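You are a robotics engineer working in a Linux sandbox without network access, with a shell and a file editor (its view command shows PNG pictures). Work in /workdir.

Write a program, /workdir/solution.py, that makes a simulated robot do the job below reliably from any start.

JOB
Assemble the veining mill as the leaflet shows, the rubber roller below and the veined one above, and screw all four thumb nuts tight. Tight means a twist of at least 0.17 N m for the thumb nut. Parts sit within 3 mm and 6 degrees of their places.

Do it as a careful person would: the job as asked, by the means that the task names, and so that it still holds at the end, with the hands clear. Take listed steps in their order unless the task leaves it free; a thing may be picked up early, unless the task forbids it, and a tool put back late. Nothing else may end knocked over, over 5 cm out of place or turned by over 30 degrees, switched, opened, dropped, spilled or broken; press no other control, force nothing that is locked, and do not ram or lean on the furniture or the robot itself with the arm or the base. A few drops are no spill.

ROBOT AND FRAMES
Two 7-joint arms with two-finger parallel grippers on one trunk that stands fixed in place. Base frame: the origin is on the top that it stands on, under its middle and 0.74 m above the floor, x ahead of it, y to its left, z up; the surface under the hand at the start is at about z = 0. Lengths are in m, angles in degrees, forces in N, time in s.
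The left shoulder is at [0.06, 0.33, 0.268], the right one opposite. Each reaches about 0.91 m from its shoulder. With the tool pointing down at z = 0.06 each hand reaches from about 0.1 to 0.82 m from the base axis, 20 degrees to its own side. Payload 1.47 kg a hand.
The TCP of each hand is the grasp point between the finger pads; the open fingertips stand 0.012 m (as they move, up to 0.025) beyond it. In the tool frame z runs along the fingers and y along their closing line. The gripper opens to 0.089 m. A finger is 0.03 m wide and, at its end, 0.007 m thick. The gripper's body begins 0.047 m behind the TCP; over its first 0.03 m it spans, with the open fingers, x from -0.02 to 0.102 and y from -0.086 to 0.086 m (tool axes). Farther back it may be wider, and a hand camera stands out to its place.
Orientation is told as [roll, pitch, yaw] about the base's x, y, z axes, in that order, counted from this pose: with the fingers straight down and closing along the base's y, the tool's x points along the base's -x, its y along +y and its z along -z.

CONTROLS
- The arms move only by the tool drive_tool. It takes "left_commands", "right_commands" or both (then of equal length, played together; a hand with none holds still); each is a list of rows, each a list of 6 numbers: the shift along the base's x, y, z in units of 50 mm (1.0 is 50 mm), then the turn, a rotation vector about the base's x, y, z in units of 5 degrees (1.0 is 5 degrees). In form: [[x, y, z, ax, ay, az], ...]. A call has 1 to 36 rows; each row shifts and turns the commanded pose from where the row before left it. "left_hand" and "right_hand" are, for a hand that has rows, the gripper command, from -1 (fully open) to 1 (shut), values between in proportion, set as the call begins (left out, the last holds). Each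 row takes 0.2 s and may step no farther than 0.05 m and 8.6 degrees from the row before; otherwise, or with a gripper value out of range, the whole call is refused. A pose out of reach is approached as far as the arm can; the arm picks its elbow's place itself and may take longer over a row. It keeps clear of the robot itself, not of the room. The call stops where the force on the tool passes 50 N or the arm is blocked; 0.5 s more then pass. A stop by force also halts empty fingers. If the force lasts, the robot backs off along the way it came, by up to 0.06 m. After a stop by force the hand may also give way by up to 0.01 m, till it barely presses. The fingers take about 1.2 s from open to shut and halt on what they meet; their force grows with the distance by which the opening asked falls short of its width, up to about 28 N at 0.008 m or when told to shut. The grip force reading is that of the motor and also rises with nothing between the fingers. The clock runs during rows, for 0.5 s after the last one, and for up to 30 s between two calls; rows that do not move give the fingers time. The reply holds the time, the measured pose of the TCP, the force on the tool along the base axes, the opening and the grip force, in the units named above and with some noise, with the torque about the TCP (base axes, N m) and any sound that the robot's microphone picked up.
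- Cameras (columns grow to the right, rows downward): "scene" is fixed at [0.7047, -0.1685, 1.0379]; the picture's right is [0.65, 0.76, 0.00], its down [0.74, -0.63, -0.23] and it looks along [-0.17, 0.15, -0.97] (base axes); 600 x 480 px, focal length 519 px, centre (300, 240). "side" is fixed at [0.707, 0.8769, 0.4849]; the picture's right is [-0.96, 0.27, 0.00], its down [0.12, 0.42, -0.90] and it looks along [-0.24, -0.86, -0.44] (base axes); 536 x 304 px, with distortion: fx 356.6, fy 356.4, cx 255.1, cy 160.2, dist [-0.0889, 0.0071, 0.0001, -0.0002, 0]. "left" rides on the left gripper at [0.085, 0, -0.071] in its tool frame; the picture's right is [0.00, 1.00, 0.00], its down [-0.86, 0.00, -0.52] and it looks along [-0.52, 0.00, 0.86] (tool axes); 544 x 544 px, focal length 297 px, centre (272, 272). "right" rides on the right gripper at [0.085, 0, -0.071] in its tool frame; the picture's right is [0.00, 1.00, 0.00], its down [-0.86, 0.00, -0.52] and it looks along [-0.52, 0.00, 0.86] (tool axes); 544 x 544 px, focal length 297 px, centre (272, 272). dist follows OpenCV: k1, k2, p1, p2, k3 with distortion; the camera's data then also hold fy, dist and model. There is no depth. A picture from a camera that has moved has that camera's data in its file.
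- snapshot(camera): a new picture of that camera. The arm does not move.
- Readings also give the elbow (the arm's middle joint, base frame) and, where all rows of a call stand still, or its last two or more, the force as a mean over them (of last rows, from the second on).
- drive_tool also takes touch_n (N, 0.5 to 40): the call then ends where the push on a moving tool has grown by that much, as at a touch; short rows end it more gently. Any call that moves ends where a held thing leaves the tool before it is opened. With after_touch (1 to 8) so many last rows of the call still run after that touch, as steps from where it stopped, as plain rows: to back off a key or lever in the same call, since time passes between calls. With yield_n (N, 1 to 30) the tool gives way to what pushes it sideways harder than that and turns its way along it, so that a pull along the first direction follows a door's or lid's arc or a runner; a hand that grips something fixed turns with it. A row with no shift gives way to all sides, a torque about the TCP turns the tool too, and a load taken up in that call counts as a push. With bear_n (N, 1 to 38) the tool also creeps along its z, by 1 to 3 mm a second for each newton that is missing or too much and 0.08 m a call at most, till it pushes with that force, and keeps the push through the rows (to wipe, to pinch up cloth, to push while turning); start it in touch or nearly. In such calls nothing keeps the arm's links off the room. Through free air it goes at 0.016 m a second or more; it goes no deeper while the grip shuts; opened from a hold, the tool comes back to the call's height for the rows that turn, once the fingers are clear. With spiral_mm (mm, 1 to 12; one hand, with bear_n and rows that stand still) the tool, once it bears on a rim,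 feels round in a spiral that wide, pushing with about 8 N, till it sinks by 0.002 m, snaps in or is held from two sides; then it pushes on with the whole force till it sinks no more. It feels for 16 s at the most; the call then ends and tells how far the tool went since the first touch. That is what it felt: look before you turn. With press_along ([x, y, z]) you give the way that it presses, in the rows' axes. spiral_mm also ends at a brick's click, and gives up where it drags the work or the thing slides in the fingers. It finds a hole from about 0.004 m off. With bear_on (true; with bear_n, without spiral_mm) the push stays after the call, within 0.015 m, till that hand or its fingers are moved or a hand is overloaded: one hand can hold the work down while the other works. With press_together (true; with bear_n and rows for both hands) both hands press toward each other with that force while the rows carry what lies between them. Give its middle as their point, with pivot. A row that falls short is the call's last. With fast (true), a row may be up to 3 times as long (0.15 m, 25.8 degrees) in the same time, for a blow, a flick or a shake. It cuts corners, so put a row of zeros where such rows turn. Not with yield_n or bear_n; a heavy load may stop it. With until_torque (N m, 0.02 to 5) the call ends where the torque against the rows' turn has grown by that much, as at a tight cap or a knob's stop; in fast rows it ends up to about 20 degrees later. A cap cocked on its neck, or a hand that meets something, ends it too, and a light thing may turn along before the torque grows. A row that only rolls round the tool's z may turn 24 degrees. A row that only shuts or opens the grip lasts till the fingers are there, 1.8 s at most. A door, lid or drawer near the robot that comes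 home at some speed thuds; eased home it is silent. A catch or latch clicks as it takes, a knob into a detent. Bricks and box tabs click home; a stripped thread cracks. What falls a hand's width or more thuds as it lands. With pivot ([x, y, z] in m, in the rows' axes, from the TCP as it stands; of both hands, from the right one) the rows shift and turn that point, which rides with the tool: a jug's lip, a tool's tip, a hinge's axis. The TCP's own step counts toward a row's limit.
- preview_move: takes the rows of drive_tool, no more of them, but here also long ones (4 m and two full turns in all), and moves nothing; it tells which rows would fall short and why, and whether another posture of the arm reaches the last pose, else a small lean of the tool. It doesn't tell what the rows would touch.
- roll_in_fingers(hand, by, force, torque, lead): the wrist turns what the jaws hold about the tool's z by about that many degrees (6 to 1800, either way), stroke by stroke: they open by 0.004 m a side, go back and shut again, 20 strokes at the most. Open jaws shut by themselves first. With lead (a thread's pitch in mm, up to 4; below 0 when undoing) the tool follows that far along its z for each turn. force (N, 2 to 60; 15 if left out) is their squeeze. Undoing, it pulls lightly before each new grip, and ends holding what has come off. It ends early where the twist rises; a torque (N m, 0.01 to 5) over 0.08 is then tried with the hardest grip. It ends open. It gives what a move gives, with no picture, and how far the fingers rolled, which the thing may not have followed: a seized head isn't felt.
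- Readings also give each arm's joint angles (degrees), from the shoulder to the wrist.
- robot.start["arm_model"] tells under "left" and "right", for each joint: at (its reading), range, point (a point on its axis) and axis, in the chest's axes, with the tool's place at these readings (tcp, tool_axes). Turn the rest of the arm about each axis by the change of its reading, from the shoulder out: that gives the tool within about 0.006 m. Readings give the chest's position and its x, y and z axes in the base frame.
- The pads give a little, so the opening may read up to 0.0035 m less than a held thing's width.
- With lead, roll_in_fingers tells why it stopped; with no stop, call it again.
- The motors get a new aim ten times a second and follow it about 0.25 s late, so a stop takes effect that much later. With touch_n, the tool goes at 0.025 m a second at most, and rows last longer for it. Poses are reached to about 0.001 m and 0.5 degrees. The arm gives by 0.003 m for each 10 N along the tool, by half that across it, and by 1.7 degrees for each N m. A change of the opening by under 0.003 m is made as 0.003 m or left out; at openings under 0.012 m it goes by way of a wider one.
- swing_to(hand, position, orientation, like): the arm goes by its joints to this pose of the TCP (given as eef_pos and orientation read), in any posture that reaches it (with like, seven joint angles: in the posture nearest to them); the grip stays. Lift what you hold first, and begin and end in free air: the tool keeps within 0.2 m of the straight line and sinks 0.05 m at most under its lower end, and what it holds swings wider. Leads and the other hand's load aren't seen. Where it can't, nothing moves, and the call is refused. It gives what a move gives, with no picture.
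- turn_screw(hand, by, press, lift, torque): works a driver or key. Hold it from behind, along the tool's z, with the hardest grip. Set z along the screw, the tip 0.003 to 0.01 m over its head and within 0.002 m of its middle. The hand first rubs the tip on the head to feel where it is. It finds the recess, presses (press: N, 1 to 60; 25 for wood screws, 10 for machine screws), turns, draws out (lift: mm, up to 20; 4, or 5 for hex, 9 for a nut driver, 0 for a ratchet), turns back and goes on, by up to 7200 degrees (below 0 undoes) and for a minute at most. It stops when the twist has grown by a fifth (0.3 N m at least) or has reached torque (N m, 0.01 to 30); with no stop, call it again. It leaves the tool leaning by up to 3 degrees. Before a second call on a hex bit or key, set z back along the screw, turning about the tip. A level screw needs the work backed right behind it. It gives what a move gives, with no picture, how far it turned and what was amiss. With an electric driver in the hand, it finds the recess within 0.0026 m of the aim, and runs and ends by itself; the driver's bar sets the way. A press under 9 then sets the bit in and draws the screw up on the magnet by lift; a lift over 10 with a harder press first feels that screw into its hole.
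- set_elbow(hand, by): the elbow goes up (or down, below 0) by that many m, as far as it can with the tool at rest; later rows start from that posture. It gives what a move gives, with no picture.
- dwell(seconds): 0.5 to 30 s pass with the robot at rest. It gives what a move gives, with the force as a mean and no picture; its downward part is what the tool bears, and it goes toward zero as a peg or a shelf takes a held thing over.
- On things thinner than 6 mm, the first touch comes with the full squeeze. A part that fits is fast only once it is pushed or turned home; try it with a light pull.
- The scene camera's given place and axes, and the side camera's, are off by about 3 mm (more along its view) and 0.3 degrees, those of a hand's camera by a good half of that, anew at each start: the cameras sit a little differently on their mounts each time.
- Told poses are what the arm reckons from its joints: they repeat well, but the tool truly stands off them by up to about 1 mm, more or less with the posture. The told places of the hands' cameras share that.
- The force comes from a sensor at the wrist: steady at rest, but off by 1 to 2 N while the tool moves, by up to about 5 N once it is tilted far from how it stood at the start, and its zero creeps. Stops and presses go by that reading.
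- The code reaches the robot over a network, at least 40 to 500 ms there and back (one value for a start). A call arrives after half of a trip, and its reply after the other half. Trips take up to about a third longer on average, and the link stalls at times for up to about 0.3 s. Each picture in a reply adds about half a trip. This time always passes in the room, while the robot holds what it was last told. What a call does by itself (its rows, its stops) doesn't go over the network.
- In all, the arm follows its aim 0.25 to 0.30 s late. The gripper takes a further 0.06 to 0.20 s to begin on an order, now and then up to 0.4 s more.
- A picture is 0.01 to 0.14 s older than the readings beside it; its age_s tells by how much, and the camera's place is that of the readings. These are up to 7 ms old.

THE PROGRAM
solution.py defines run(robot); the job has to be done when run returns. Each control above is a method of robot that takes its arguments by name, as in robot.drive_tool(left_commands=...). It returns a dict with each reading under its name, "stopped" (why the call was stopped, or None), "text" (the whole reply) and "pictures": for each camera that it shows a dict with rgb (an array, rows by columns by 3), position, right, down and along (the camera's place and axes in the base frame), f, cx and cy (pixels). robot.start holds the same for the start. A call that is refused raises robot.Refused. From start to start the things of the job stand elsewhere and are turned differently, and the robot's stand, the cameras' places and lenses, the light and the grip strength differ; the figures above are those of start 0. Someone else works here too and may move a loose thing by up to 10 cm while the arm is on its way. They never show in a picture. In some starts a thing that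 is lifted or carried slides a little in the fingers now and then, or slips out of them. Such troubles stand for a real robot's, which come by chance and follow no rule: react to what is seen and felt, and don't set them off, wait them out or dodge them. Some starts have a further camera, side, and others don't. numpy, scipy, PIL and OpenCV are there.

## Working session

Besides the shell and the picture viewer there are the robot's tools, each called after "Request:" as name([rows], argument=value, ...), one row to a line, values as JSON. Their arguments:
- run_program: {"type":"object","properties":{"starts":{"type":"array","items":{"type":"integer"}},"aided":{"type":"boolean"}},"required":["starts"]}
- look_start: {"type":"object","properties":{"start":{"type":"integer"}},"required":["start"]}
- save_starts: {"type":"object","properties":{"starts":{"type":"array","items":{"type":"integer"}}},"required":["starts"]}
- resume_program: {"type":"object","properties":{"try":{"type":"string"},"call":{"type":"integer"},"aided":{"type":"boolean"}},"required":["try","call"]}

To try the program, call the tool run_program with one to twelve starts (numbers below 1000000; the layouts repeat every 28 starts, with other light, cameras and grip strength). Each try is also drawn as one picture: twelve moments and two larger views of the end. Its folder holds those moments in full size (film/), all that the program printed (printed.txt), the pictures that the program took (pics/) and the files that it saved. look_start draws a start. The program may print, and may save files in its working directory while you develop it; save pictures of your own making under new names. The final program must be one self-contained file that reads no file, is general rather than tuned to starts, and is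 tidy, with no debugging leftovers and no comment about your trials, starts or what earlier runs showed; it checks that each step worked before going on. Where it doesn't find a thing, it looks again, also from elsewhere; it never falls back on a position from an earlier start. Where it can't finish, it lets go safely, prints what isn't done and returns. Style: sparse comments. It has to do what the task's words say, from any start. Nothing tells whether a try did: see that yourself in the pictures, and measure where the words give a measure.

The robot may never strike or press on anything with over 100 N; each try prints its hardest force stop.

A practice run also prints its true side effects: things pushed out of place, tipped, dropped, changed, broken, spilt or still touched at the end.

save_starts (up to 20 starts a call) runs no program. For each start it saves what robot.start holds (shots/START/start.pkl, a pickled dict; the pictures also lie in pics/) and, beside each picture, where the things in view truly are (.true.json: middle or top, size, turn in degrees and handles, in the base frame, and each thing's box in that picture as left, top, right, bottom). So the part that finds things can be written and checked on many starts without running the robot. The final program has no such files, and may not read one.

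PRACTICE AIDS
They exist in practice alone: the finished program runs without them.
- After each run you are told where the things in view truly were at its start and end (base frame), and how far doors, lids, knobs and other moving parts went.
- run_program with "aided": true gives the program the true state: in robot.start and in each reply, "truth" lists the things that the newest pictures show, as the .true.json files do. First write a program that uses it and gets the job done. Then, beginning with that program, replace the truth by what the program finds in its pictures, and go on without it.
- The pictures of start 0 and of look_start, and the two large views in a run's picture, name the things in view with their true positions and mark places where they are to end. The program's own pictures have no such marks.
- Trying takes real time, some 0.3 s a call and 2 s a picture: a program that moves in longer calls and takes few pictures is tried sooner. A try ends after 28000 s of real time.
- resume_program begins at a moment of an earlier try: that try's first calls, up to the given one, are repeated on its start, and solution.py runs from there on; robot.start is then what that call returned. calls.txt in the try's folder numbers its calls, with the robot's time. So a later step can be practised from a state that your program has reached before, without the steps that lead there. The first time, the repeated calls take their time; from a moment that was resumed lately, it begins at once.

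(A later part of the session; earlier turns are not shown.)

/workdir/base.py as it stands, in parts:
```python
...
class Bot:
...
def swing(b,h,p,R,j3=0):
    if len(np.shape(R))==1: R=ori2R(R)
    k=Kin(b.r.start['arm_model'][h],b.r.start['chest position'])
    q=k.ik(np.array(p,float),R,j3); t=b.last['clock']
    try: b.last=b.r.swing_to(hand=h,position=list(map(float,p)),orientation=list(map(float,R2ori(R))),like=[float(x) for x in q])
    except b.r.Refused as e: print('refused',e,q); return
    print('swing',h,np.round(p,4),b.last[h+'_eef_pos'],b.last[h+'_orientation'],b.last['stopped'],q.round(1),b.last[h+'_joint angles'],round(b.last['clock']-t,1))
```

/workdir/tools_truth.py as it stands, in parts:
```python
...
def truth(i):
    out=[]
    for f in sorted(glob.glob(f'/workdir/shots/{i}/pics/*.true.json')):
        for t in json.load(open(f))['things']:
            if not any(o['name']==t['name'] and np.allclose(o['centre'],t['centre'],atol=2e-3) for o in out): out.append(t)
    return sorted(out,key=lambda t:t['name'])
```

```bash
cd /workdir; python3 - <<'E'
import pickle,glob
S=set()
for f in glob.glob('shots/*/start.pkl'):
    s=pickle.load(open(f,'rb'))
    for h in ('left','right'):
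        p=s['pictures'][h]; S.add((h,p['f'],p['cx'],p['cy'],p['rgb'].shape,'dist' in p))
print(S)
E
mkdir -p src; cat > src/a_geom.py <<'E'
"""Assembles the veining mill: finds the parts with the hand cameras, fits them by touch and tightens the nuts."""
import itertools

import cv2
import numpy as np
from scipy import ndimage
from scipy.spatial.transform import Rotation

MM = 0.001
X, Y, Z = np.eye(3)


# ---------------------------------------------------------------- poses (4 x 4 matrices)

def unit(v):
    return v / (np.linalg.norm(v, axis=-1, keepdims=True) + 1e-12)


def shift(*xyz):
    T = np.eye(4)
    T[:3, 3] = np.ravel(xyz)
    return T


def turn(axis, degrees):
    return twist(np.r_[0, 0, 0, np.asarray(axis) * np.radians(degrees)])


def twist(v):
    T = shift(v[:3])
    T[:3, :3] = cv2.Rodrigues(np.asarray(v[3:], float))[0]
    return T


def untwist(T):
    return np.r_[T[:3, 3], Rotation.from_matrix(T[:3, :3]).as_rotvec()]


def inv(T):
    U = np.eye(4)
    U[:3, :3] = T[:3, :3].T
    U[:3, 3] = -T[:3, 3] @ T[:3, :3]
    return U


def apply(T, P):
    return P @ T[:3, :3].T + T[:3, 3]


def about(point, T):
    return shift(point) @ T @ shift(-np.asarray(point))


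def angle(a, b):
    return np.degrees(np.arccos(np.clip(unit(a) @ unit(b), -1, 1)))


def align(a, b):
    """The smallest turn that takes direction a to direction b."""
    axis = np.cross(a, b)
    if np.linalg.norm(axis) < 1e-9:
        axis = np.cross(a, X if abs(a[0]) < 0.9 else Y)
    return turn(unit(axis), angle(a, b))


def heading(v):
    return np.degrees(np.arctan2(v[1], v[0]))


def apart(A, B):
    """Distance and angle between two poses."""
    d = untwist(inv(A) @ B)
    return np.linalg.norm(d[:3]), np.degrees(np.linalg.norm(d[3:]))


def between(A, B, share):
    T = twist(np.r_[0, 0, 0, untwist(B @ inv(A))[3:] * share]) @ A
    T[:3, 3] = A[:3, 3] + share * (B[:3, 3] - A[:3, 3])
    return T

E
cat > src/b_shape.py <<'E'

# ---------------------------------------------------------------- shapes (sizes in mm)

class Block:
    """A box, or with an axis the cylinder that fills it; a size is a range or a half width."""

    def __init__(self, x, y, z, axis=None, cut=False):
        self.lo, self.hi = np.array([(-s, s) if np.isscalar(s) else s for s in (x, y, z)], float).T * MM
        self.mid, self.half = (self.lo + self.hi) / 2, (self.hi - self.lo) / 2
        self.axis, self.cut = axis, cut
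        if axis is not None:
            self.along, self.u, self.v = np.roll(np.eye(3), -axis, 0)
            self.radius, self.length = self.half @ self.u, self.half @ self.along

    def holds(self, P):
        d = P - self.mid
        if self.axis is None:
            return (np.abs(d) <= self.half).all(-1)
        return (np.abs(d @ self.along) <= self.length) & (np.hypot(d @ self.u, d @ self.v) <= self.radius)

    def ring(self, n):
        a = (np.arange(n)[:, None] + 0.5) * 2 * np.pi / n
        return np.cos(a) * self.u + np.sin(a) * self.v

    def corners(self):
        if self.axis is None:
            return self.mid + self.half * np.array(list(itertools.product((-1, 1), repeat=3)))
        return np.vstack([self.mid + self.radius * self.ring(20) + s * self.length * self.along for s in (-1, 1)])

    def edges(self, step):
        """Points and tangents wherever this block may give the shape an edge."""
        if self.axis is None:
            for a, u, v in (np.roll(np.eye(3), k, 0) for k in range(3)):
                for i, j in itertools.product((-1, 1), repeat=2):
                    yield line(self.mid + self.half * (i * u + j * v), a, self.half @ a, step)
            return
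        ring = self.ring(max(10, round(2 * np.pi * self.radius / step)))
        for s in (-1, 1):
            yield self.mid + self.radius * ring + s * self.length * self.along, np.cross(self.along, ring)
            if self.cut:
                yield line(self.mid + s * self.radius * self.u, self.along, self.length, step)


def line(mid, along, half, step):
    n = max(1, round(2 * half / step))
    return mid + ((np.arange(n)[:, None] + 0.5) * 2 / n - 1) * half * along, np.tile(along, (n, 1))


class Shape:
    def __init__(self, blocks, step=2.0, cell=0.5):
        self.blocks, self.step, self.cell = blocks, step * MM, cell * MM
        self.solids = [b for b in blocks if not b.cut]
        self.hull = np.vstack([b.corners() for b in self.solids])
        self.lo, self.hi = np.min([b.lo for b in self.solids], 0), np.max([b.hi for b in self.solids], 0)
        self.mid, self.reach = (self.lo + self.hi) / 2, np.linalg.norm(self.hi - self.lo) / 2
        self.grid = None
        P, T = (np.vstack(a) for a in zip(*(e for b in blocks for e in b.edges(self.step))))
        u = unit(np.cross(T, np.eye(3)[np.abs(T).argmin(1)]))
        a = (np.arange(16)[:, None, None] + 0.5) * np.pi / 8
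        round_about = np.cos(a) * u + np.sin(a) * np.cross(T, u)
        free = ~self.holds(P + 0.2 * MM * round_about)
        count = free.sum(0)
        crease = (np.abs(count - 12) <= 1) | (np.abs(count - 4) <= 1)
        self.points, self.tangents, self.convex = P[crease], T[crease], count[crease] > 8
        self.outward = unit((round_about * free[..., None]).sum(0))[crease]

    def holds(self, P):
        inside = np.zeros(P.shape[:-1], bool)
        for b in self.blocks:
            inside = inside & ~b.holds(P) if b.cut else inside | b.holds(P)
        return inside

    def hides(self, P, eye):
        """Whether the shape lies between these points and the eye."""
        if self.grid is None:
            axes = [np.arange(a - 0.5 * self.cell, b + 1.5 * self.cell, self.cell) for a, b in zip(self.lo, self.hi)]
            self.grid = self.holds(np.stack(np.meshgrid(*axes, indexing="ij"), -1).astype(np.float32))
        way = unit(eye - P).astype(np.float32)
        steps = np.cumsum(np.minimum(1.2 ** np.arange(60), 0.07 * self.reach / self.cell)).astype(np.float32)
        steps = steps[steps < 2 * self.reach / self.cell]
        at = ((P - self.lo) / self.cell + 1).astype(np.float32)
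        index = [np.clip((at[:, k, None] + way[:, k, None] * steps).astype(int), 0, n - 1)
                 for k, n in enumerate(self.grid.shape)]
        return self.grid[tuple(index)].any(1)

    def outline(self, eye):
        """The edges seen from the eye: points, tangents, outward normals and which of them are contours."""
        sight = unit(eye - self.points)
        facing = (sight * self.outward).sum(1)
        aside = np.abs((sight * np.cross(self.tangents, self.outward)).sum(1))
        seen = np.where(self.convex, facing + aside > 0.02, facing - aside > 0.15)
        found = [(self.points[seen], self.tangents[seen], self.outward[seen], (facing < aside)[seen])]
        for b in self.solids:
            if b.axis is not None:
                d = (eye - b.mid) * (1 - b.along)
                c = min(1.0, b.radius / np.linalg.norm(d))
                for s in (-1, 1):
                    n = c * unit(d) + s * np.sqrt(1 - c * c) * np.cross(b.along, unit(d))
                    P, T = line(b.mid + b.radius * n, b.along, b.length, self.step)
                    found.append((P, T, np.tile(n, (len(P), 1)), np.ones(len(P), bool)))
        P, T, N, contour = (np.concatenate(a) for a in zip(*found))
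        seen = ~self.hides(P + N * self.cell, eye)
        return P[seen], T[seen], N[seen], contour[seen]

E
cat > src/c_view.py <<'E'

# ---------------------------------------------------------------- pictures and edge fitting

class View:
    """A picture with its camera. mount is a one-item list: the hand camera's measured offset from its told place."""

    def __init__(self, picture, mount, screens=()):
        self.rgb, self.f = np.ascontiguousarray(picture["rgb"]), picture["f"]
        self.centre = np.array([picture["cx"], picture["cy"]]) - 0.5
        if "dist" in picture:
            K = np.array([[self.f, 0, self.centre[0]], [0, picture.get("fy", self.f), self.centre[1]], [0, 0, 1]])
            self.rgb = cv2.undistort(self.rgb, K, np.array(picture["dist"], float), None, K * [[1], [self.f / K[1, 1]], [1]])
            self.centre[1] *= self.f / K[1, 1]
        self.told = shift(picture["position"])
        axes = np.array([picture[k] for k in ("right", "down", "along")]).T
        self.told[:3, :3] = Rotation.from_matrix(axes).as_matrix()
        self.mount, self.screens = mount, list(screens)
        self.size = np.array(self.rgb.shape[1::-1])
        logs = np.log(cv2.GaussianBlur(self.rgb.astype(np.float32), (0, 0), 0.6) + 25)
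        self.tones = cv2.transform(logs, np.array([[0.3, 0.5, 0.2], [0.7, -0.7, 0], [0.35, 0.35, -0.7]], np.float32))

    @property
    def pose(self):
        return self.told @ self.mount[0]

    @property
    def eye(self):
        return self.pose[:3, 3]

    def project(self, P):
        C = apply(inv(self.pose), P)
        return self.centre + self.f * C[..., :2] / np.maximum(C[..., 2:], 1e-3)

    def rays(self, uv):
        d = (np.asarray(uv) - self.centre) / self.f
        return np.concatenate([d, np.ones(d.shape[:-1] + (1,))], -1) @ self.pose[:3, :3].T

    def ground(self, uv, z):
        d = self.rays(uv)
        return self.eye + d * ((z - self.eye[2]) / np.minimum(d[..., 2:], -1e-3))

    def sees(self, P, screens=(), border=4):
        """Whether the points are in the picture and behind none of the boxes (pose, low corner, high corner)."""
        uv = self.project(P)
        seen = ((uv > border) & (uv < self.size - 1 - border)).all(-1)
        for T, lo, hi in self.screens + list(screens):
            U = inv(T)
            start = apply(U, P)
            way = apply(U, self.eye) - start + 1e-12
            a, b = (lo - start) / way, (hi - start) / way
            enter, leave = np.minimum(a, b).max(-1), np.maximum(a, b).min(-1)
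            seen &= ~((enter < leave) & (enter < 1) & (leave > 0.004))
        return seen


def sample(image, uv):
    uv = uv.astype(np.float32)
    return cv2.remap(image, uv[..., 0], uv[..., 1], cv2.INTER_LINEAR, borderMode=cv2.BORDER_REPLICATE)


class Edges:
    """The brightness and colour steps that a view shows across the edges of a shape at a pose."""

    def __init__(self, view, shape, pose, reach, screens=()):
        P, T, N, contour = shape.outline(apply(inv(pose), view.eye))
        P, T, N = apply(pose, P), T @ pose[:3, :3].T, N @ pose[:3, :3].T
        plane = np.cross(T, unit(P - view.eye))
        keep = view.sees(P, screens) & (np.linalg.norm(plane, axis=1) > 0.25)
        self.count = keep.sum()
        if not self.count:
            return
        P, N, plane = P[keep], N[keep], plane[keep]
        self.weight = np.linalg.norm(plane, axis=1) * np.where(contour[keep], 1.0, 0.6)
        self.points, self.contour = P, contour[keep]
        plane *= np.where((plane * N).sum(1, keepdims=True) < 0, -1, 1)
        camera = view.pose
        C, local = apply(inv(camera), P), plane @ camera[:3, :3]
        self.uv, self.normal = view.project(P), unit(local[:, :2])
        local *= (view.f / C[:, 2] / np.linalg.norm(local[:, :2], axis=1))[:, None]
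        pull = local @ camera[:3, :3].T
        self.by_pose = np.hstack([pull, np.cross(P - apply(pose, shape.mid), pull)])
        self.by_mount = -np.hstack([local, np.cross(C, local)])
        offsets = np.arange(-2 * reach - 3, 2 * reach + 4) / 2
        uv = self.uv[:, None] + offsets[:, None] * self.normal[:, None]
        side = self.normal[:, None, ::-1] * (1, -1) * 1.2
        rows = [sample(view.tones, uv + s * side) for s in (-1, 0, 1)]
        mean = sum(rows) / 3
        step = np.linalg.norm(mean[:, 2:] - mean[:, :-2], axis=2)
        askew = np.linalg.norm(rows[2] - rows[0], axis=2)[:, 1:-1] / 2.4
        before, here, after = step[:, :-2], step[:, 1:-1], step[:, 2:]
        peak = (here > before) & (here >= after)
        self.offsets = offsets[2:-2] + 0.25 * np.where(peak, (after - before) / (2 * here - before - after + 1e-9), 0)
        clean = np.maximum(here - 1.2 * askew[:, 1:-1], 0)
        self.strength = peak * clean ** 2 / (clean ** 2 + 0.035 ** 2) * (0.6 + 0.4 * clean / (clean + 0.1))

    def match(self, moved, sigma):
        """For edges that have moved by so many pixels: where the steps draw them, and how firmly."""
        w = self.strength * np.exp(-0.5 * ((self.offsets - moved[:, None]) / sigma) ** 2)
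        total = w.sum(1)
        return (w * self.offsets).sum(1) / (total + 1e-9), total / (total + 0.25) * self.weight, w.max(1)


def fit(shape, pose, views, reaches=(6, 3, 2), slack=(0.02, 0.5), screens=(), mount_slack=None):
    """Moves the pose till the shape's edges lie on those in the views; returns it with a score from 0 to 1.

    slack says how far the pose may be off (m and rad, in all or for each base axis).
    With mount_slack the camera's offset on the hand is measured as well.
    """
    slack = np.r_[slack[0] * np.ones(3), slack[1] * np.ones(3)]
    if mount_slack:
        slack = np.r_[slack, np.repeat(mount_slack, 3)]
    gone, score = np.zeros(len(slack)), 0.0
    for reach in reaches:
        sets = [e for e in (Edges(v, shape, pose, reach, screens) for v in views) if e.count]
        if sum(e.count for e in sets) < 8:
            return pose, 0.0
        if mount_slack:
            gone[6:] = untwist(views[0].mount[0])
        slopes = [np.hstack([e.by_pose, e.by_mount])[:, :len(slack)] for e in sets]
        J, step = np.vstack(slopes), np.zeros(len(slack))
        for sigma in np.maximum(reach * np.array([0.6, 0.5, 0.4, 0.33, 0.3]), 0.6):
            aim, w, _ = (np.concatenate(a) for a in zip(*(e.match(s @ step, sigma) for e, s in zip(sets, slopes))))
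            w = w / (2 * sigma) ** 2
            step = np.linalg.solve(J.T @ (J * w[:, None]) + np.diag(slack ** -2), J.T @ (w * aim) - gone / slack ** 2)
        gone += step
        pose = about(apply(pose, shape.mid), twist(step[:6])) @ pose
        if mount_slack:
            views[0].mount[0] = views[0].mount[0] @ twist(step[6:])
        score = np.average(np.concatenate([e.match(s @ step, 0.9)[2] for e, s in zip(sets, slopes)]),
                           weights=np.concatenate([e.weight for e in sets]))
    return pose, score

E
cat > dev.py <<'E'
import glob,json,pickle,time,sys,os
for f in sorted(glob.glob('/workdir/src/*.py')): exec(compile(open(f).read(),f,'exec'))
np.set_printoptions(precision=4,suppress=True,linewidth=170)
def loadpic(path):
    c=json.load(open(path.replace('.png','.json')))
    c['rgb']=cv2.imread(path)[:,:,::-1].copy(); return c
def overlay(v,items,size=400,pad=1.25,screens=(),dots=True):
    uv=np.vstack([v.project(apply(T,s.hull)) for s,T in items]); c=(uv.min(0)+uv.max(0))/2; h=max((uv.max(0)-uv.min(0)).max()/2*pad,15)
    k=size/(2*h); M=np.array([[k,0,size/2-k*c[0]],[0,k,size/2-k*c[1]]])
    im=cv2.warpAffine(v.rgb[:,:,::-1].copy(),M,(size,size),flags=cv2.INTER_CUBIC)
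    for s,T in items:
        P,_,_,con=s.outline(apply(inv(T),v.eye)); P=apply(T,P); ok=v.sees(P,screens)
        if dots:
          for q,cn in zip(v.project(P[ok])*k+M[:,2],con[ok]): cv2.circle(im,(int(q[0]*8),int(q[1]*8)),8,(255,0,255) if cn else (0,255,0),-1,cv2.LINE_AA,3)
    return im
def sheet(ims,cols,name='v/a.png'):
    ims=list(ims)
    while len(ims)%cols: ims.append(ims[0]*0)
    cv2.imwrite('/workdir/'+name,np.vstack([np.hstack(ims[i:i+cols]) for i in range(0,len(ims),cols)]))
def fit_dims(make,dims,pose,views,free=None,it=4,slack=(0.02,0.5),mount=None,screens=()):
    dims=dict(dims); free=free or list(dims)
    for k in range(it):
        sh=make(**dims); reach=[4,3,2,2,2,2][k]
        pose,sc=fit(sh,pose,views,(reach,2),slack,screens,mount)
        others=[make(**{**dims,n:dims[n]+1e-5}) for n in free]
        for o in others: o.grid=sh.grid
        Js=[];E=[]
        for v in views:
            e=Edges(v,sh,pose,reach,screens)
            if not e.count: continue
            cols=[]
            for o in others:
                P=apply(pose,o.outline(apply(inv(pose),v.eye))[0])
                j=((e.points[:,None]-P[None])**2).sum(2).argmin(1); d=P[j]-e.points; d[np.linalg.norm(d,axis=1)>1e-6]=0
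                cols.append((d*e.by_pose[:,:3]).sum(1)/1e-5)
            Js.append(np.hstack([e.by_pose,e.by_mount*(mount is not None),np.array(cols).T])); E.append(e)
        J=np.vstack(Js); sl=np.r_[slack[0]*np.ones(3),slack[1]*np.ones(3),np.repeat(mount or (1e-6,1e-6),3),np.ones(len(free))*2]; st=np.zeros(len(sl))
        for sigma in (reach*.6,reach*.5,reach*.4,reach*.3):
            aim,w,_=(np.concatenate(a) for a in zip(*(e.match(s@st,sigma) for e,s in zip(E,Js))))
            st=np.linalg.solve(J.T@(J*w[:,None])+np.diag(sl**-2.),J.T@(w*aim))
        pose=about(apply(pose,sh.mid),twist(st[:6]))@pose
        if mount: views[0].mount[0]=views[0].mount[0]@twist(st[6:12])
        for n,d in zip(free,st[12:]): dims[n]+=d
    print({k:round(float(v),2) for k,v in dims.items()},round(sc,3),pose[:3,3],Rotation.from_matrix(pose[:3,:3]).as_euler('xyz',degrees=True).round(2))
    return make(**dims),pose
E
cat > m1.py <<'E'
from dev import *
def frame(bx=85,by=66,bh=10,px0=51,px1=67,py0=13,py1=34,ph=108,sx=59,sy=26,sr=3,sh=130,kx=15.5,ky0=36,ky1=54,kh=26,ix=12.5,iy0=39,iy1=51):
    B=[Block(bx,by,(0,bh))]
    for j in (-1,1):
        B+=[Block(kx,sorted((j*ky0,j*ky1)),(bh,kh)),Block(ix,sorted((j*iy0,j*iy1)),(bh,kh),cut=True)]
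        for i in (-1,1):
            B+=[Block(sorted((i*px0,i*px1)),sorted((j*py0,j*py1)),(bh,ph)),Block((i*sx-sr,i*sx+sr),(j*sy-sr,j*sy+sr),(ph,sh),2)]
    return Shape(B,3,1.5)
import inspect
def defaults(f): return {k:v.default for k,v in inspect.signature(f).parameters.items()}
if __name__=='__main__':
    m=[np.eye(4)]
    V=[View(loadpic(f),m) for f in sorted(glob.glob('runs/005_start9/pics/*left.png'))[-7:]]
    T=shift(0.425,0.020,0.009)@turn(Z,90)
    t=time.time()
    s,T=fit_dims(frame,defaults(frame),T,V,mount=(0.003,0.005),slack=((0.02,0.02,1e-5),0.5),it=5); print(time.time()-t,untwist(m[0]))
    pickle.dump(m,open('mount9L.pkl','wb'))
    sheet([overlay(v,[(s,T)],750,1.05) for v in (V[0],V[2],V[3],V[5])],2)
E
python3 m1.py
```

```text
{('right', 297.0, 272.0, 272.0, (544, 544, 3), False), ('left', 297.0, 272.0, 272.0, (544, 544, 3), False)}
{'bx': 85.56, 'by': 66.37, 'bh': 11.41, 'px0': 50.81, 'px1': 66.81, 'py0': 13.63, 'py1': 35.36, 'ph': 107.09, 'sx': 59.14, 'sy': 26.21, 'sr': 2.41, 'sh': 132.16, 'kx': 15.41, 'ky0': 36.32, 'ky1': 53.09, 'kh': 28.34, 'ix': 12.08, 'iy0': 39.51, 'iy1': 49.65} 0.549 [0.4255 0.0199 0.009 ] [-0.08  0.09 90.31]
24.148082733154297 [-0.001  -0.0004 -0.0005 -0.0025  0.0041  0.0001]
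```

View /workdir/v/a.png

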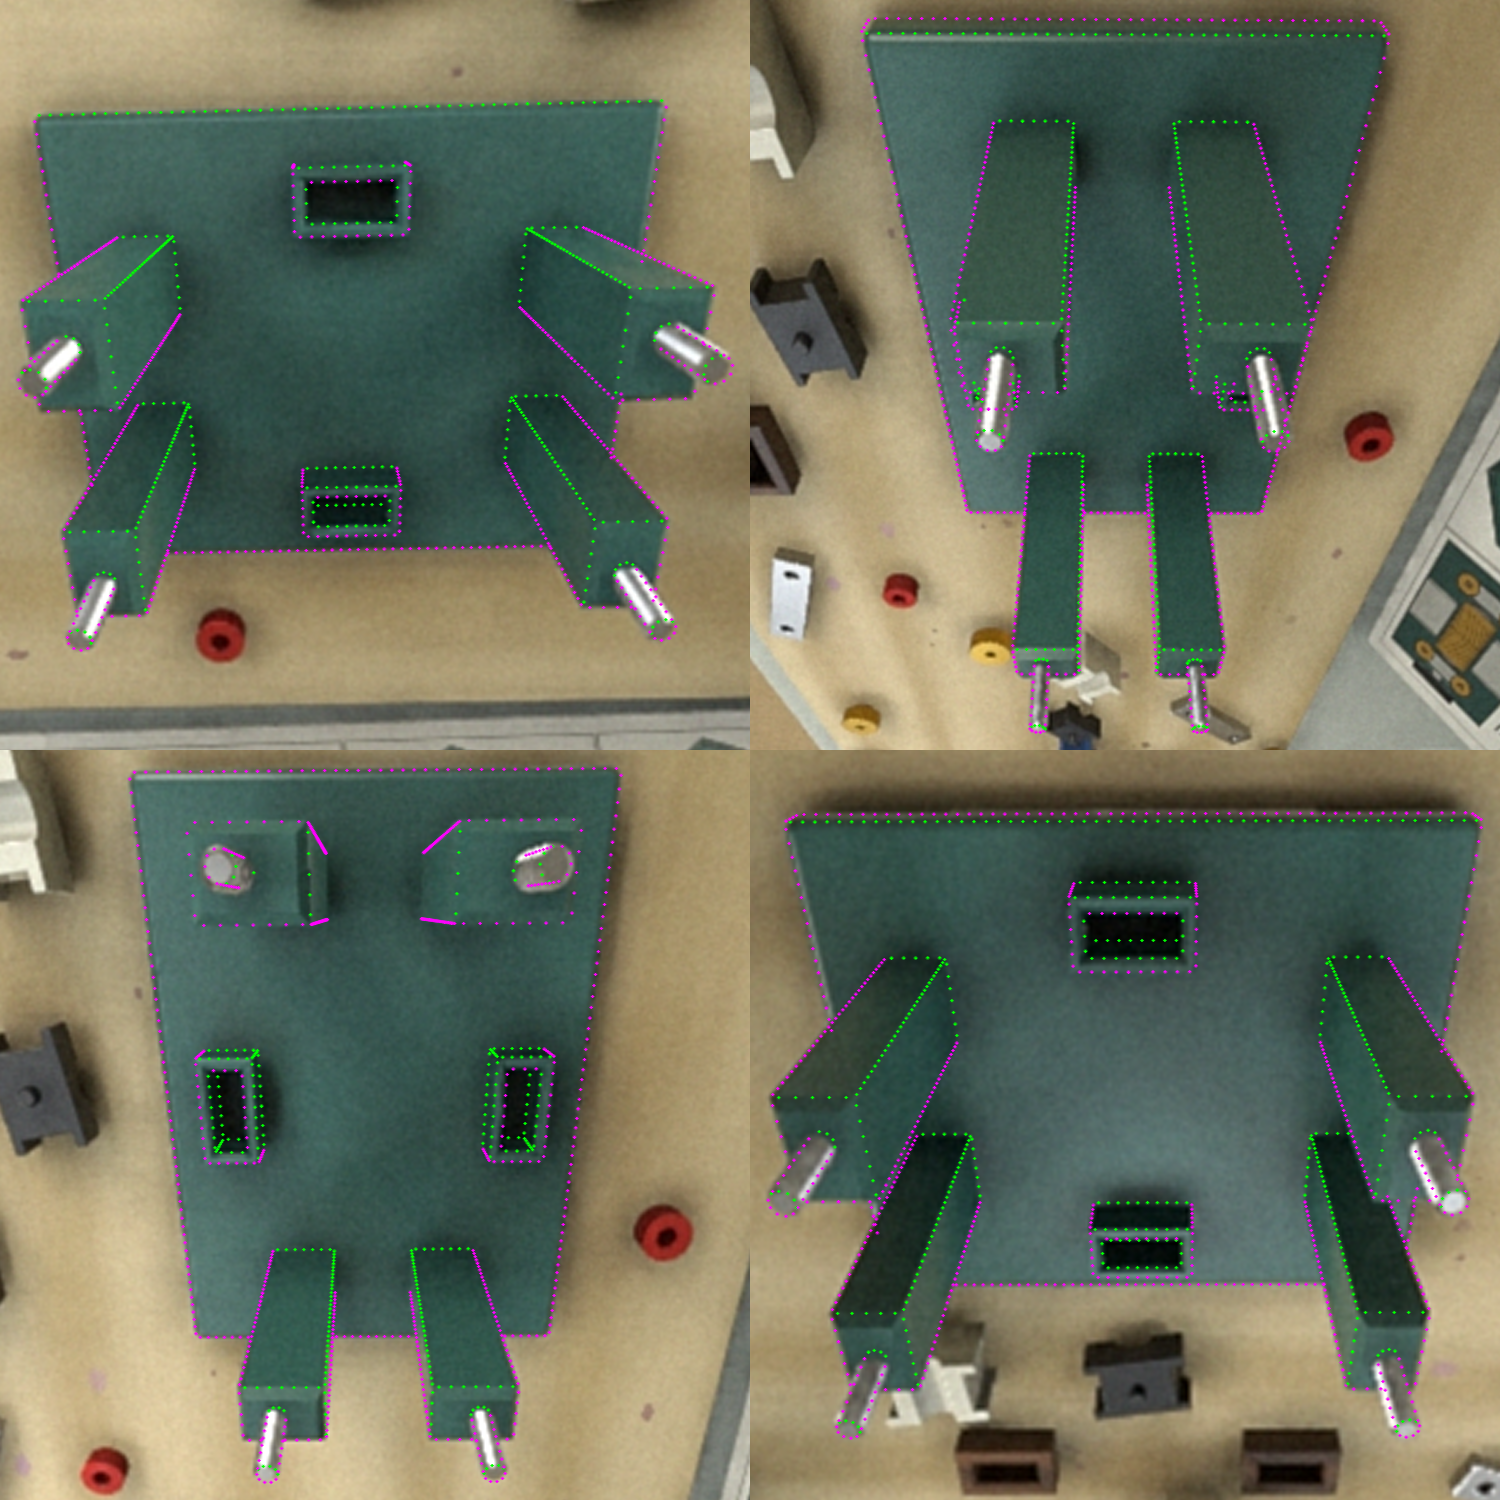

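```bash
cd /workdir; cat > t.py <<'E'
from dev import *
ims=[]
for i in (0,2,4,7,9,13,16,21):
    row=[]
    for cam,P in (('scene',[0.49,0.02,0.02]),('side',[0.49,0.02,0.02]),('right',[0.36,0.02,0.02]),('left',[0.36,0.02,0.02])):
        v=View(loadpic(f'shots/{i}/pics/000_{cam}.png'),[np.eye(4)])
        c=v.project(np.array(P)); k=3.0 if cam in('scene','side') else 2
        row.append(cv2.warpAffine(v.rgb[:,:,::-1].copy(),np.array([[k,0,200-k*c[0]],[0,k,90-k*c[1]]]),(400,180),flags=cv2.INTER_CUBIC))
    ims+=row
sheet(ims,4)
E
python3 t.py
```

```text
(no output)
```

View /workdir/v/a.png

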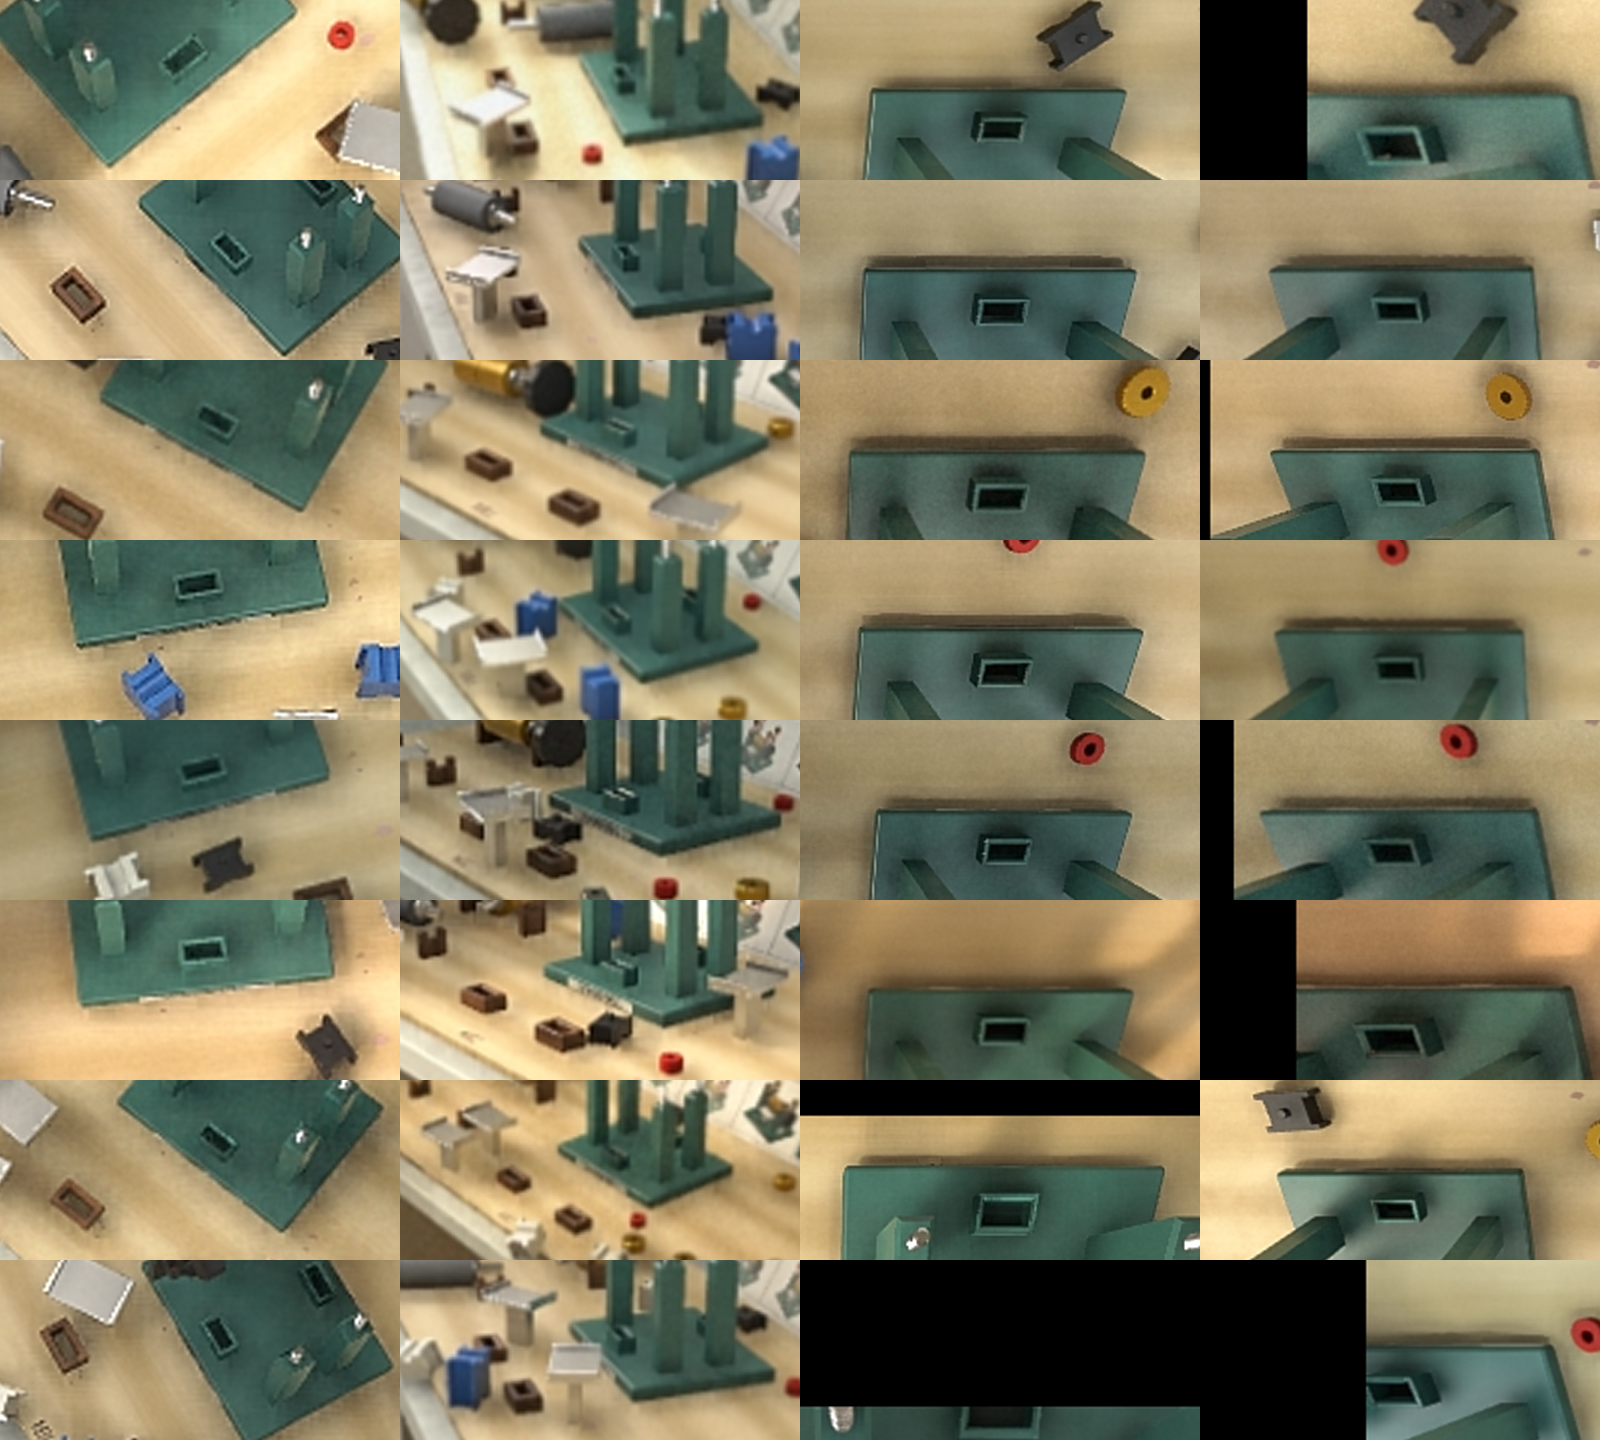

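```bash
cd /workdir; cat > m2.py <<'E'
from dev import *
from m1 import defaults
m=pickle.load(open('mount9L.pkl','rb'))
def bearing(h,x,fx,y,cy,r1=None,r0=None,z0=0,z1=0):
    B=[Block(x,cy,(0,h)),Block((fx,x),y,(0,h)),Block((-x,-fx),y,(0,h))]
    if r1: B.append(Block(x,r1,(h+z1-r1,h+z1+r1),0,True))
    if r0: B.append(Block(x,r0,(z0-r0,z0+r0),0,True))
    return B
def bot(h=26,x=12,fx=8.5,y=18,cy=13,r1=6.8,z1=0): return Shape(bearing(h,x,fx,y,cy,r1,z1=z1),1.5)
def mid(h=42,x=12,fx=8.5,y=18,cy=13,r1=6.8,r0=6.8,z0=0,z1=0): return Shape(bearing(h,x,fx,y,cy,r1,r0,z0,z1),1.5)
def top(h=16,x=12,fx=8.5,y=18,cy=13,r0=6.8,pr=2.7,ph=22,z0=0): return Shape(bearing(h,x,fx,y,cy,None,r0,z0)+[Block(pr,pr,(h,ph),2)],1.5)
def pad(r=8.5,h=11,ri=3.2): return Shape([Block(r,r,(0,h),2),Block(ri,ri,(0,h),2,True)],1.5)
def bar(x=9,y=36,h=9,hy=26,r=3.5): return Shape([Block(x,y,(0,h))]+[Block(r,(s*hy-r,s*hy+r),(0,h),2,True) for s in (-1,1)],1.5)
def nut(r=12,h=15,h0=4,rh=7,ri=3): return Shape([Block(r,r,(h0,h),2),Block(rh,rh,(0,h0),2),Block(ri,ri,(0,h),2,True)],1.5)
def feed(x=29,y=20,z0=44,z1=48,h=53,rx=26,sx=12,sy=5): return Shape([Block(x,y,(z0,z1)),Block((rx,x),y,(z1,h)),Block((-x,-rx),y,(z1,h)),Block(sx,sy,(0,z0))],1.5)
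fs=sorted(glob.glob('runs/007_start9/pics/*left.png'))[1:]
fr=sorted(glob.glob('runs/008_start9/pics/*right.png'))[1:]
items=[(bot,0.439,0.237,-143),(mid,0.448,0.376,9),(top,0.451,0.322,-141),(pad,0.537,0.171,0),(bar,0.598,0.178,157),(nut,0.597,0.313,0),(feed,0.603,0.037,-101)]
ims=[]
for k,(mk,x,y,a) in enumerate(items):
    V=[View(loadpic(f),m) for f in fs[k*6:k*6+(3 if mk is pad else 5)]]
    s,T=fit_dims(mk,defaults(mk),shift(x,y,0.009)@turn(Z,a),V,slack=((0.02,0.02,0.0003),(1e-3,1e-3,0.5)))
    ims.append(overlay(V[1],[(s,T)],300))
for k,j in enumerate((0,1,2,4,5,3,6)):
    mk=items[j][0]; z=[0.036,0.048,0.036,0.036,0.040,0.036,0.068][k]
    H=np.array([0.45,0.1,0.3]); Rr=turn(X,-50); V=[]
    for f,R in zip(fr[k*4:k*4+4],[turn(Z,90),turn(Z,178),Rr@turn(Z,178),Rr@turn(Z,90)]):
        v=View(loadpic(f),[np.eye(4)]); v.told=inv(shift(H)@R)@v.told; V.append(v)
    T=shift(0,0,0.009-z)@turn(Z,90); s=mk(); w=s.hi[0]
    scr=[(np.eye(4),np.array([-0.015,a,-0.024]),np.array([0.015,b,0.03])) for a,b in ((w+0.0003,w+0.007),(-w-0.007,-w-0.0003))]
    for v in V:
        U,_=fit(s,T,[v],(12,8,4,2),(0.002,0.02),scr); v.told=T@inv(U)@v.told
    s,T=fit_dims(mk,defaults(mk),T,V,screens=scr)
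    ims.append(overlay(V[{mid:1,nut:0,feed:0}.get(mk,2)],[(s,T)],300,screens=scr))
sheet(ims,7)
E
python3 m2.py
```

```text
{'h': 26.03, 'x': 12.33, 'fx': 8.69, 'y': 18.43, 'cy': 13.47, 'r1': 6.72, 'z1': 0.42} 0.474 [0.4393 0.2377 0.0081] [  -0.05   -0.   -142.95]
{'h': 41.33, 'x': 12.21, 'fx': 8.65, 'y': 18.16, 'cy': 12.98, 'r1': 6.68, 'r0': 6.85, 'z0': -1.58, 'z1': 0.19} 0.524 [0.4486 0.3768 0.0088] [ 0.07 -0.25  8.92]
{'h': 15.64, 'x': 12.3, 'fx': 8.8, 'y': 18.23, 'cy': 13.43, 'r0': 6.86, 'pr': 3.01, 'ph': 22.0, 'z0': -0.43} 0.56 [0.4512 0.3227 0.0076] [   0.04   -0.03 -140.97]
{'r': 9.22, 'h': 9.34, 'ri': 3.4} 0.77 [0.5374 0.1716 0.0085] [-0.01  0.01 -0.26]
{'x': 8.99, 'y': 36.2, 'h': 9.72, 'hy': 26.98, 'r': 3.8} 0.532 [0.5986 0.1787 0.0077] [  0.05   0.09 157.72]
{'r': 12.24, 'h': 14.71, 'h0': 5.71, 'rh': 7.24, 'ri': 3.27} 0.419 [0.5974 0.3139 0.0085] [ 0.03 -0.04 -0.04]
{'x': 29.14, 'y': 20.17, 'z0': 44.53, 'z1': 47.56, 'h': 51.83, 'rx': 27.12, 'sx': 12.24, 'sy': 4.19} 0.45 [0.6037 0.0375 0.0097] [   0.12    0.08 -100.25]
{'h': 25.89, 'x': 12.09, 'fx': 8.5, 'y': 17.84, 'cy': 12.9, 'r1': 6.8, 'z1': 0.0} 0.734 [ 0.0001 -0.     -0.0269] [ 0.04  0.17 89.96]
{'h': 41.84, 'x': 12.05, 'fx': 8.61, 'y': 18.0, 'cy': 12.99, 'r1': 6.8, 'r0': 6.55, 'z0': -0.14, 'z1': 0.0} 0.79 [-0.0001  0.     -0.0389] [ 0.14  0.1  90.12]
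{'h': 15.9, 'x': 12.06, 'fx': 8.65, 'y': 18.01, 'cy': 13.0, 'r0': 6.52, 'pr': 2.77, 'ph': 21.86, 'z0': 0.22} 0.746 [-0.    -0.    -0.027] [ 0.02  0.09 90.06]
{'x': 8.98, 'y': 36.09, 'h': 8.81, 'hy': 26.28, 'r': 3.9} 0.749 [ 0.     -0.     -0.0269] [ 0.03 -0.11 89.96]
{'r': 12.18, 'h': 14.71, 'h0': 3.93, 'rh': 6.95, 'ri': 3.29} 0.615 [-0.0001  0.     -0.0308] [ 0.31  0.13 90.  ]
{'r': 8.79, 'h': 10.81, 'ri': 3.34} 0.758 [ 0.      0.0002 -0.0269] [ 0.05  0.13 90.01]
{'x': 28.88, 'y': 20.07, 'z0': 44.06, 'z1': 47.78, 'h': 53.57, 'rx': 26.26, 'sx': 12.1, 'sy': 5.01} 0.646 [-0.    -0.    -0.059] [ 0.01 -0.01 89.95]
```

View /workdir/v/a.png

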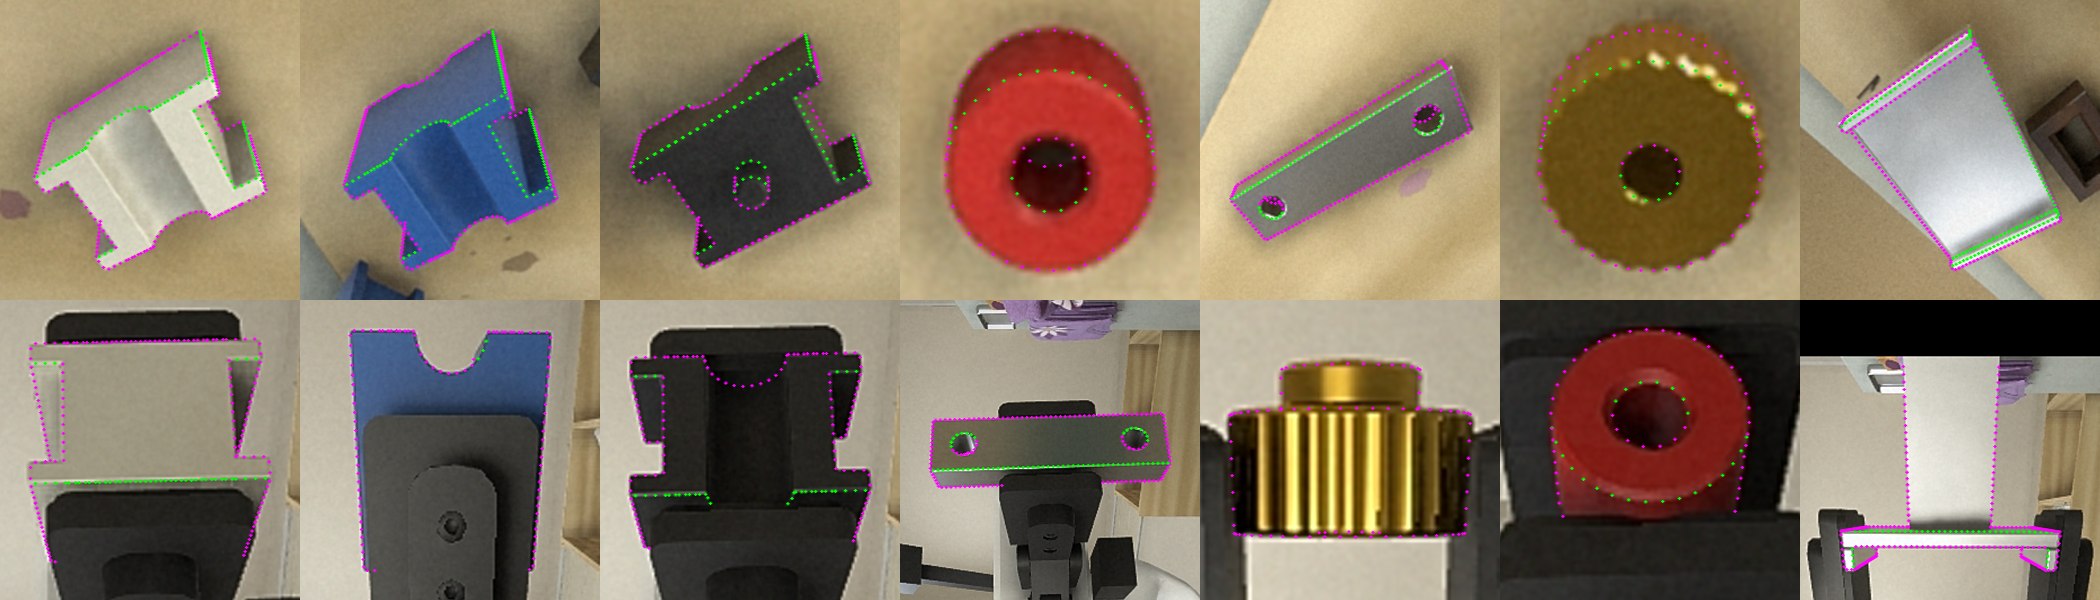

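```bash
cd /workdir; cat > exp.py <<'E'
def g(w): return float(np.clip(1-2*w/0.089,-1,1))
def run(robot):
    b=Bot(robot)
    H=np.array([0.45,0.2,0.20])
    swing(b,'left',H,[0,0,90])
    cmd=H.copy()
    def d(v,n=1,still=0,rot=(0,0,0),**k):
        nonlocal cmd
        t=b.last['clock']
        r=b.last=robot.drive_tool(left_commands=[list(np.array(v)/n/50)+list(np.array(rot)/n/5)]*n+[[0]*6]*still,**k); cmd=cmd+np.array(v)/1000
        print(v,rot,n,still,k,'err',((np.array(r['left_eef_pos'])-cmd)*1000).round(1),r['left_orientation'],r['left_ft_force'],round(r['clock']-t,2),r['stopped'] or '')
    for i in range(3): d([0,0,0])
    d([0,0,-50],2); d([0,0,0]); d([0,0,0],5); r=robot.dwell(seconds=2); print(r['left_eef_pos'])
    for i in range(4): d([0.3,0,0])
    for i in range(4): d([-0.3,0,0])
    for i in range(3): d([0,0.5,0])
    d([0,0,50],2,3); d([100,0,0],3,3); d([-100,0,0],3,3); d([0,100,0],3,0); d([0,-100,0],3,0)
    for i in range(4): d([0,0,-10],2)
    for i in range(3): d([0,0,-10],2,touch_n=4)
    for i in range(3): d([0,0,0],1,rot=(0,0,0.3))
    d([0,0,70],2)
    d([0,0,0],4,rot=(0,0,90)); d([0,0,0],4,rot=(0,0,-90)); print(b.last['left_joint angles'])
    d([0,0,0],left_hand=g(0.04)); d([0,0,0],left_hand=g(0.032));print(b.last['left_gripper_width'])
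    t=b.last['clock']
    r=robot.roll_in_fingers(hand='left',by=360,lead=1,force=15); print(r['text'][:700],r['clock']-t)
E
cat base.py exp.py > solution.py
```

```text
(no output)
```

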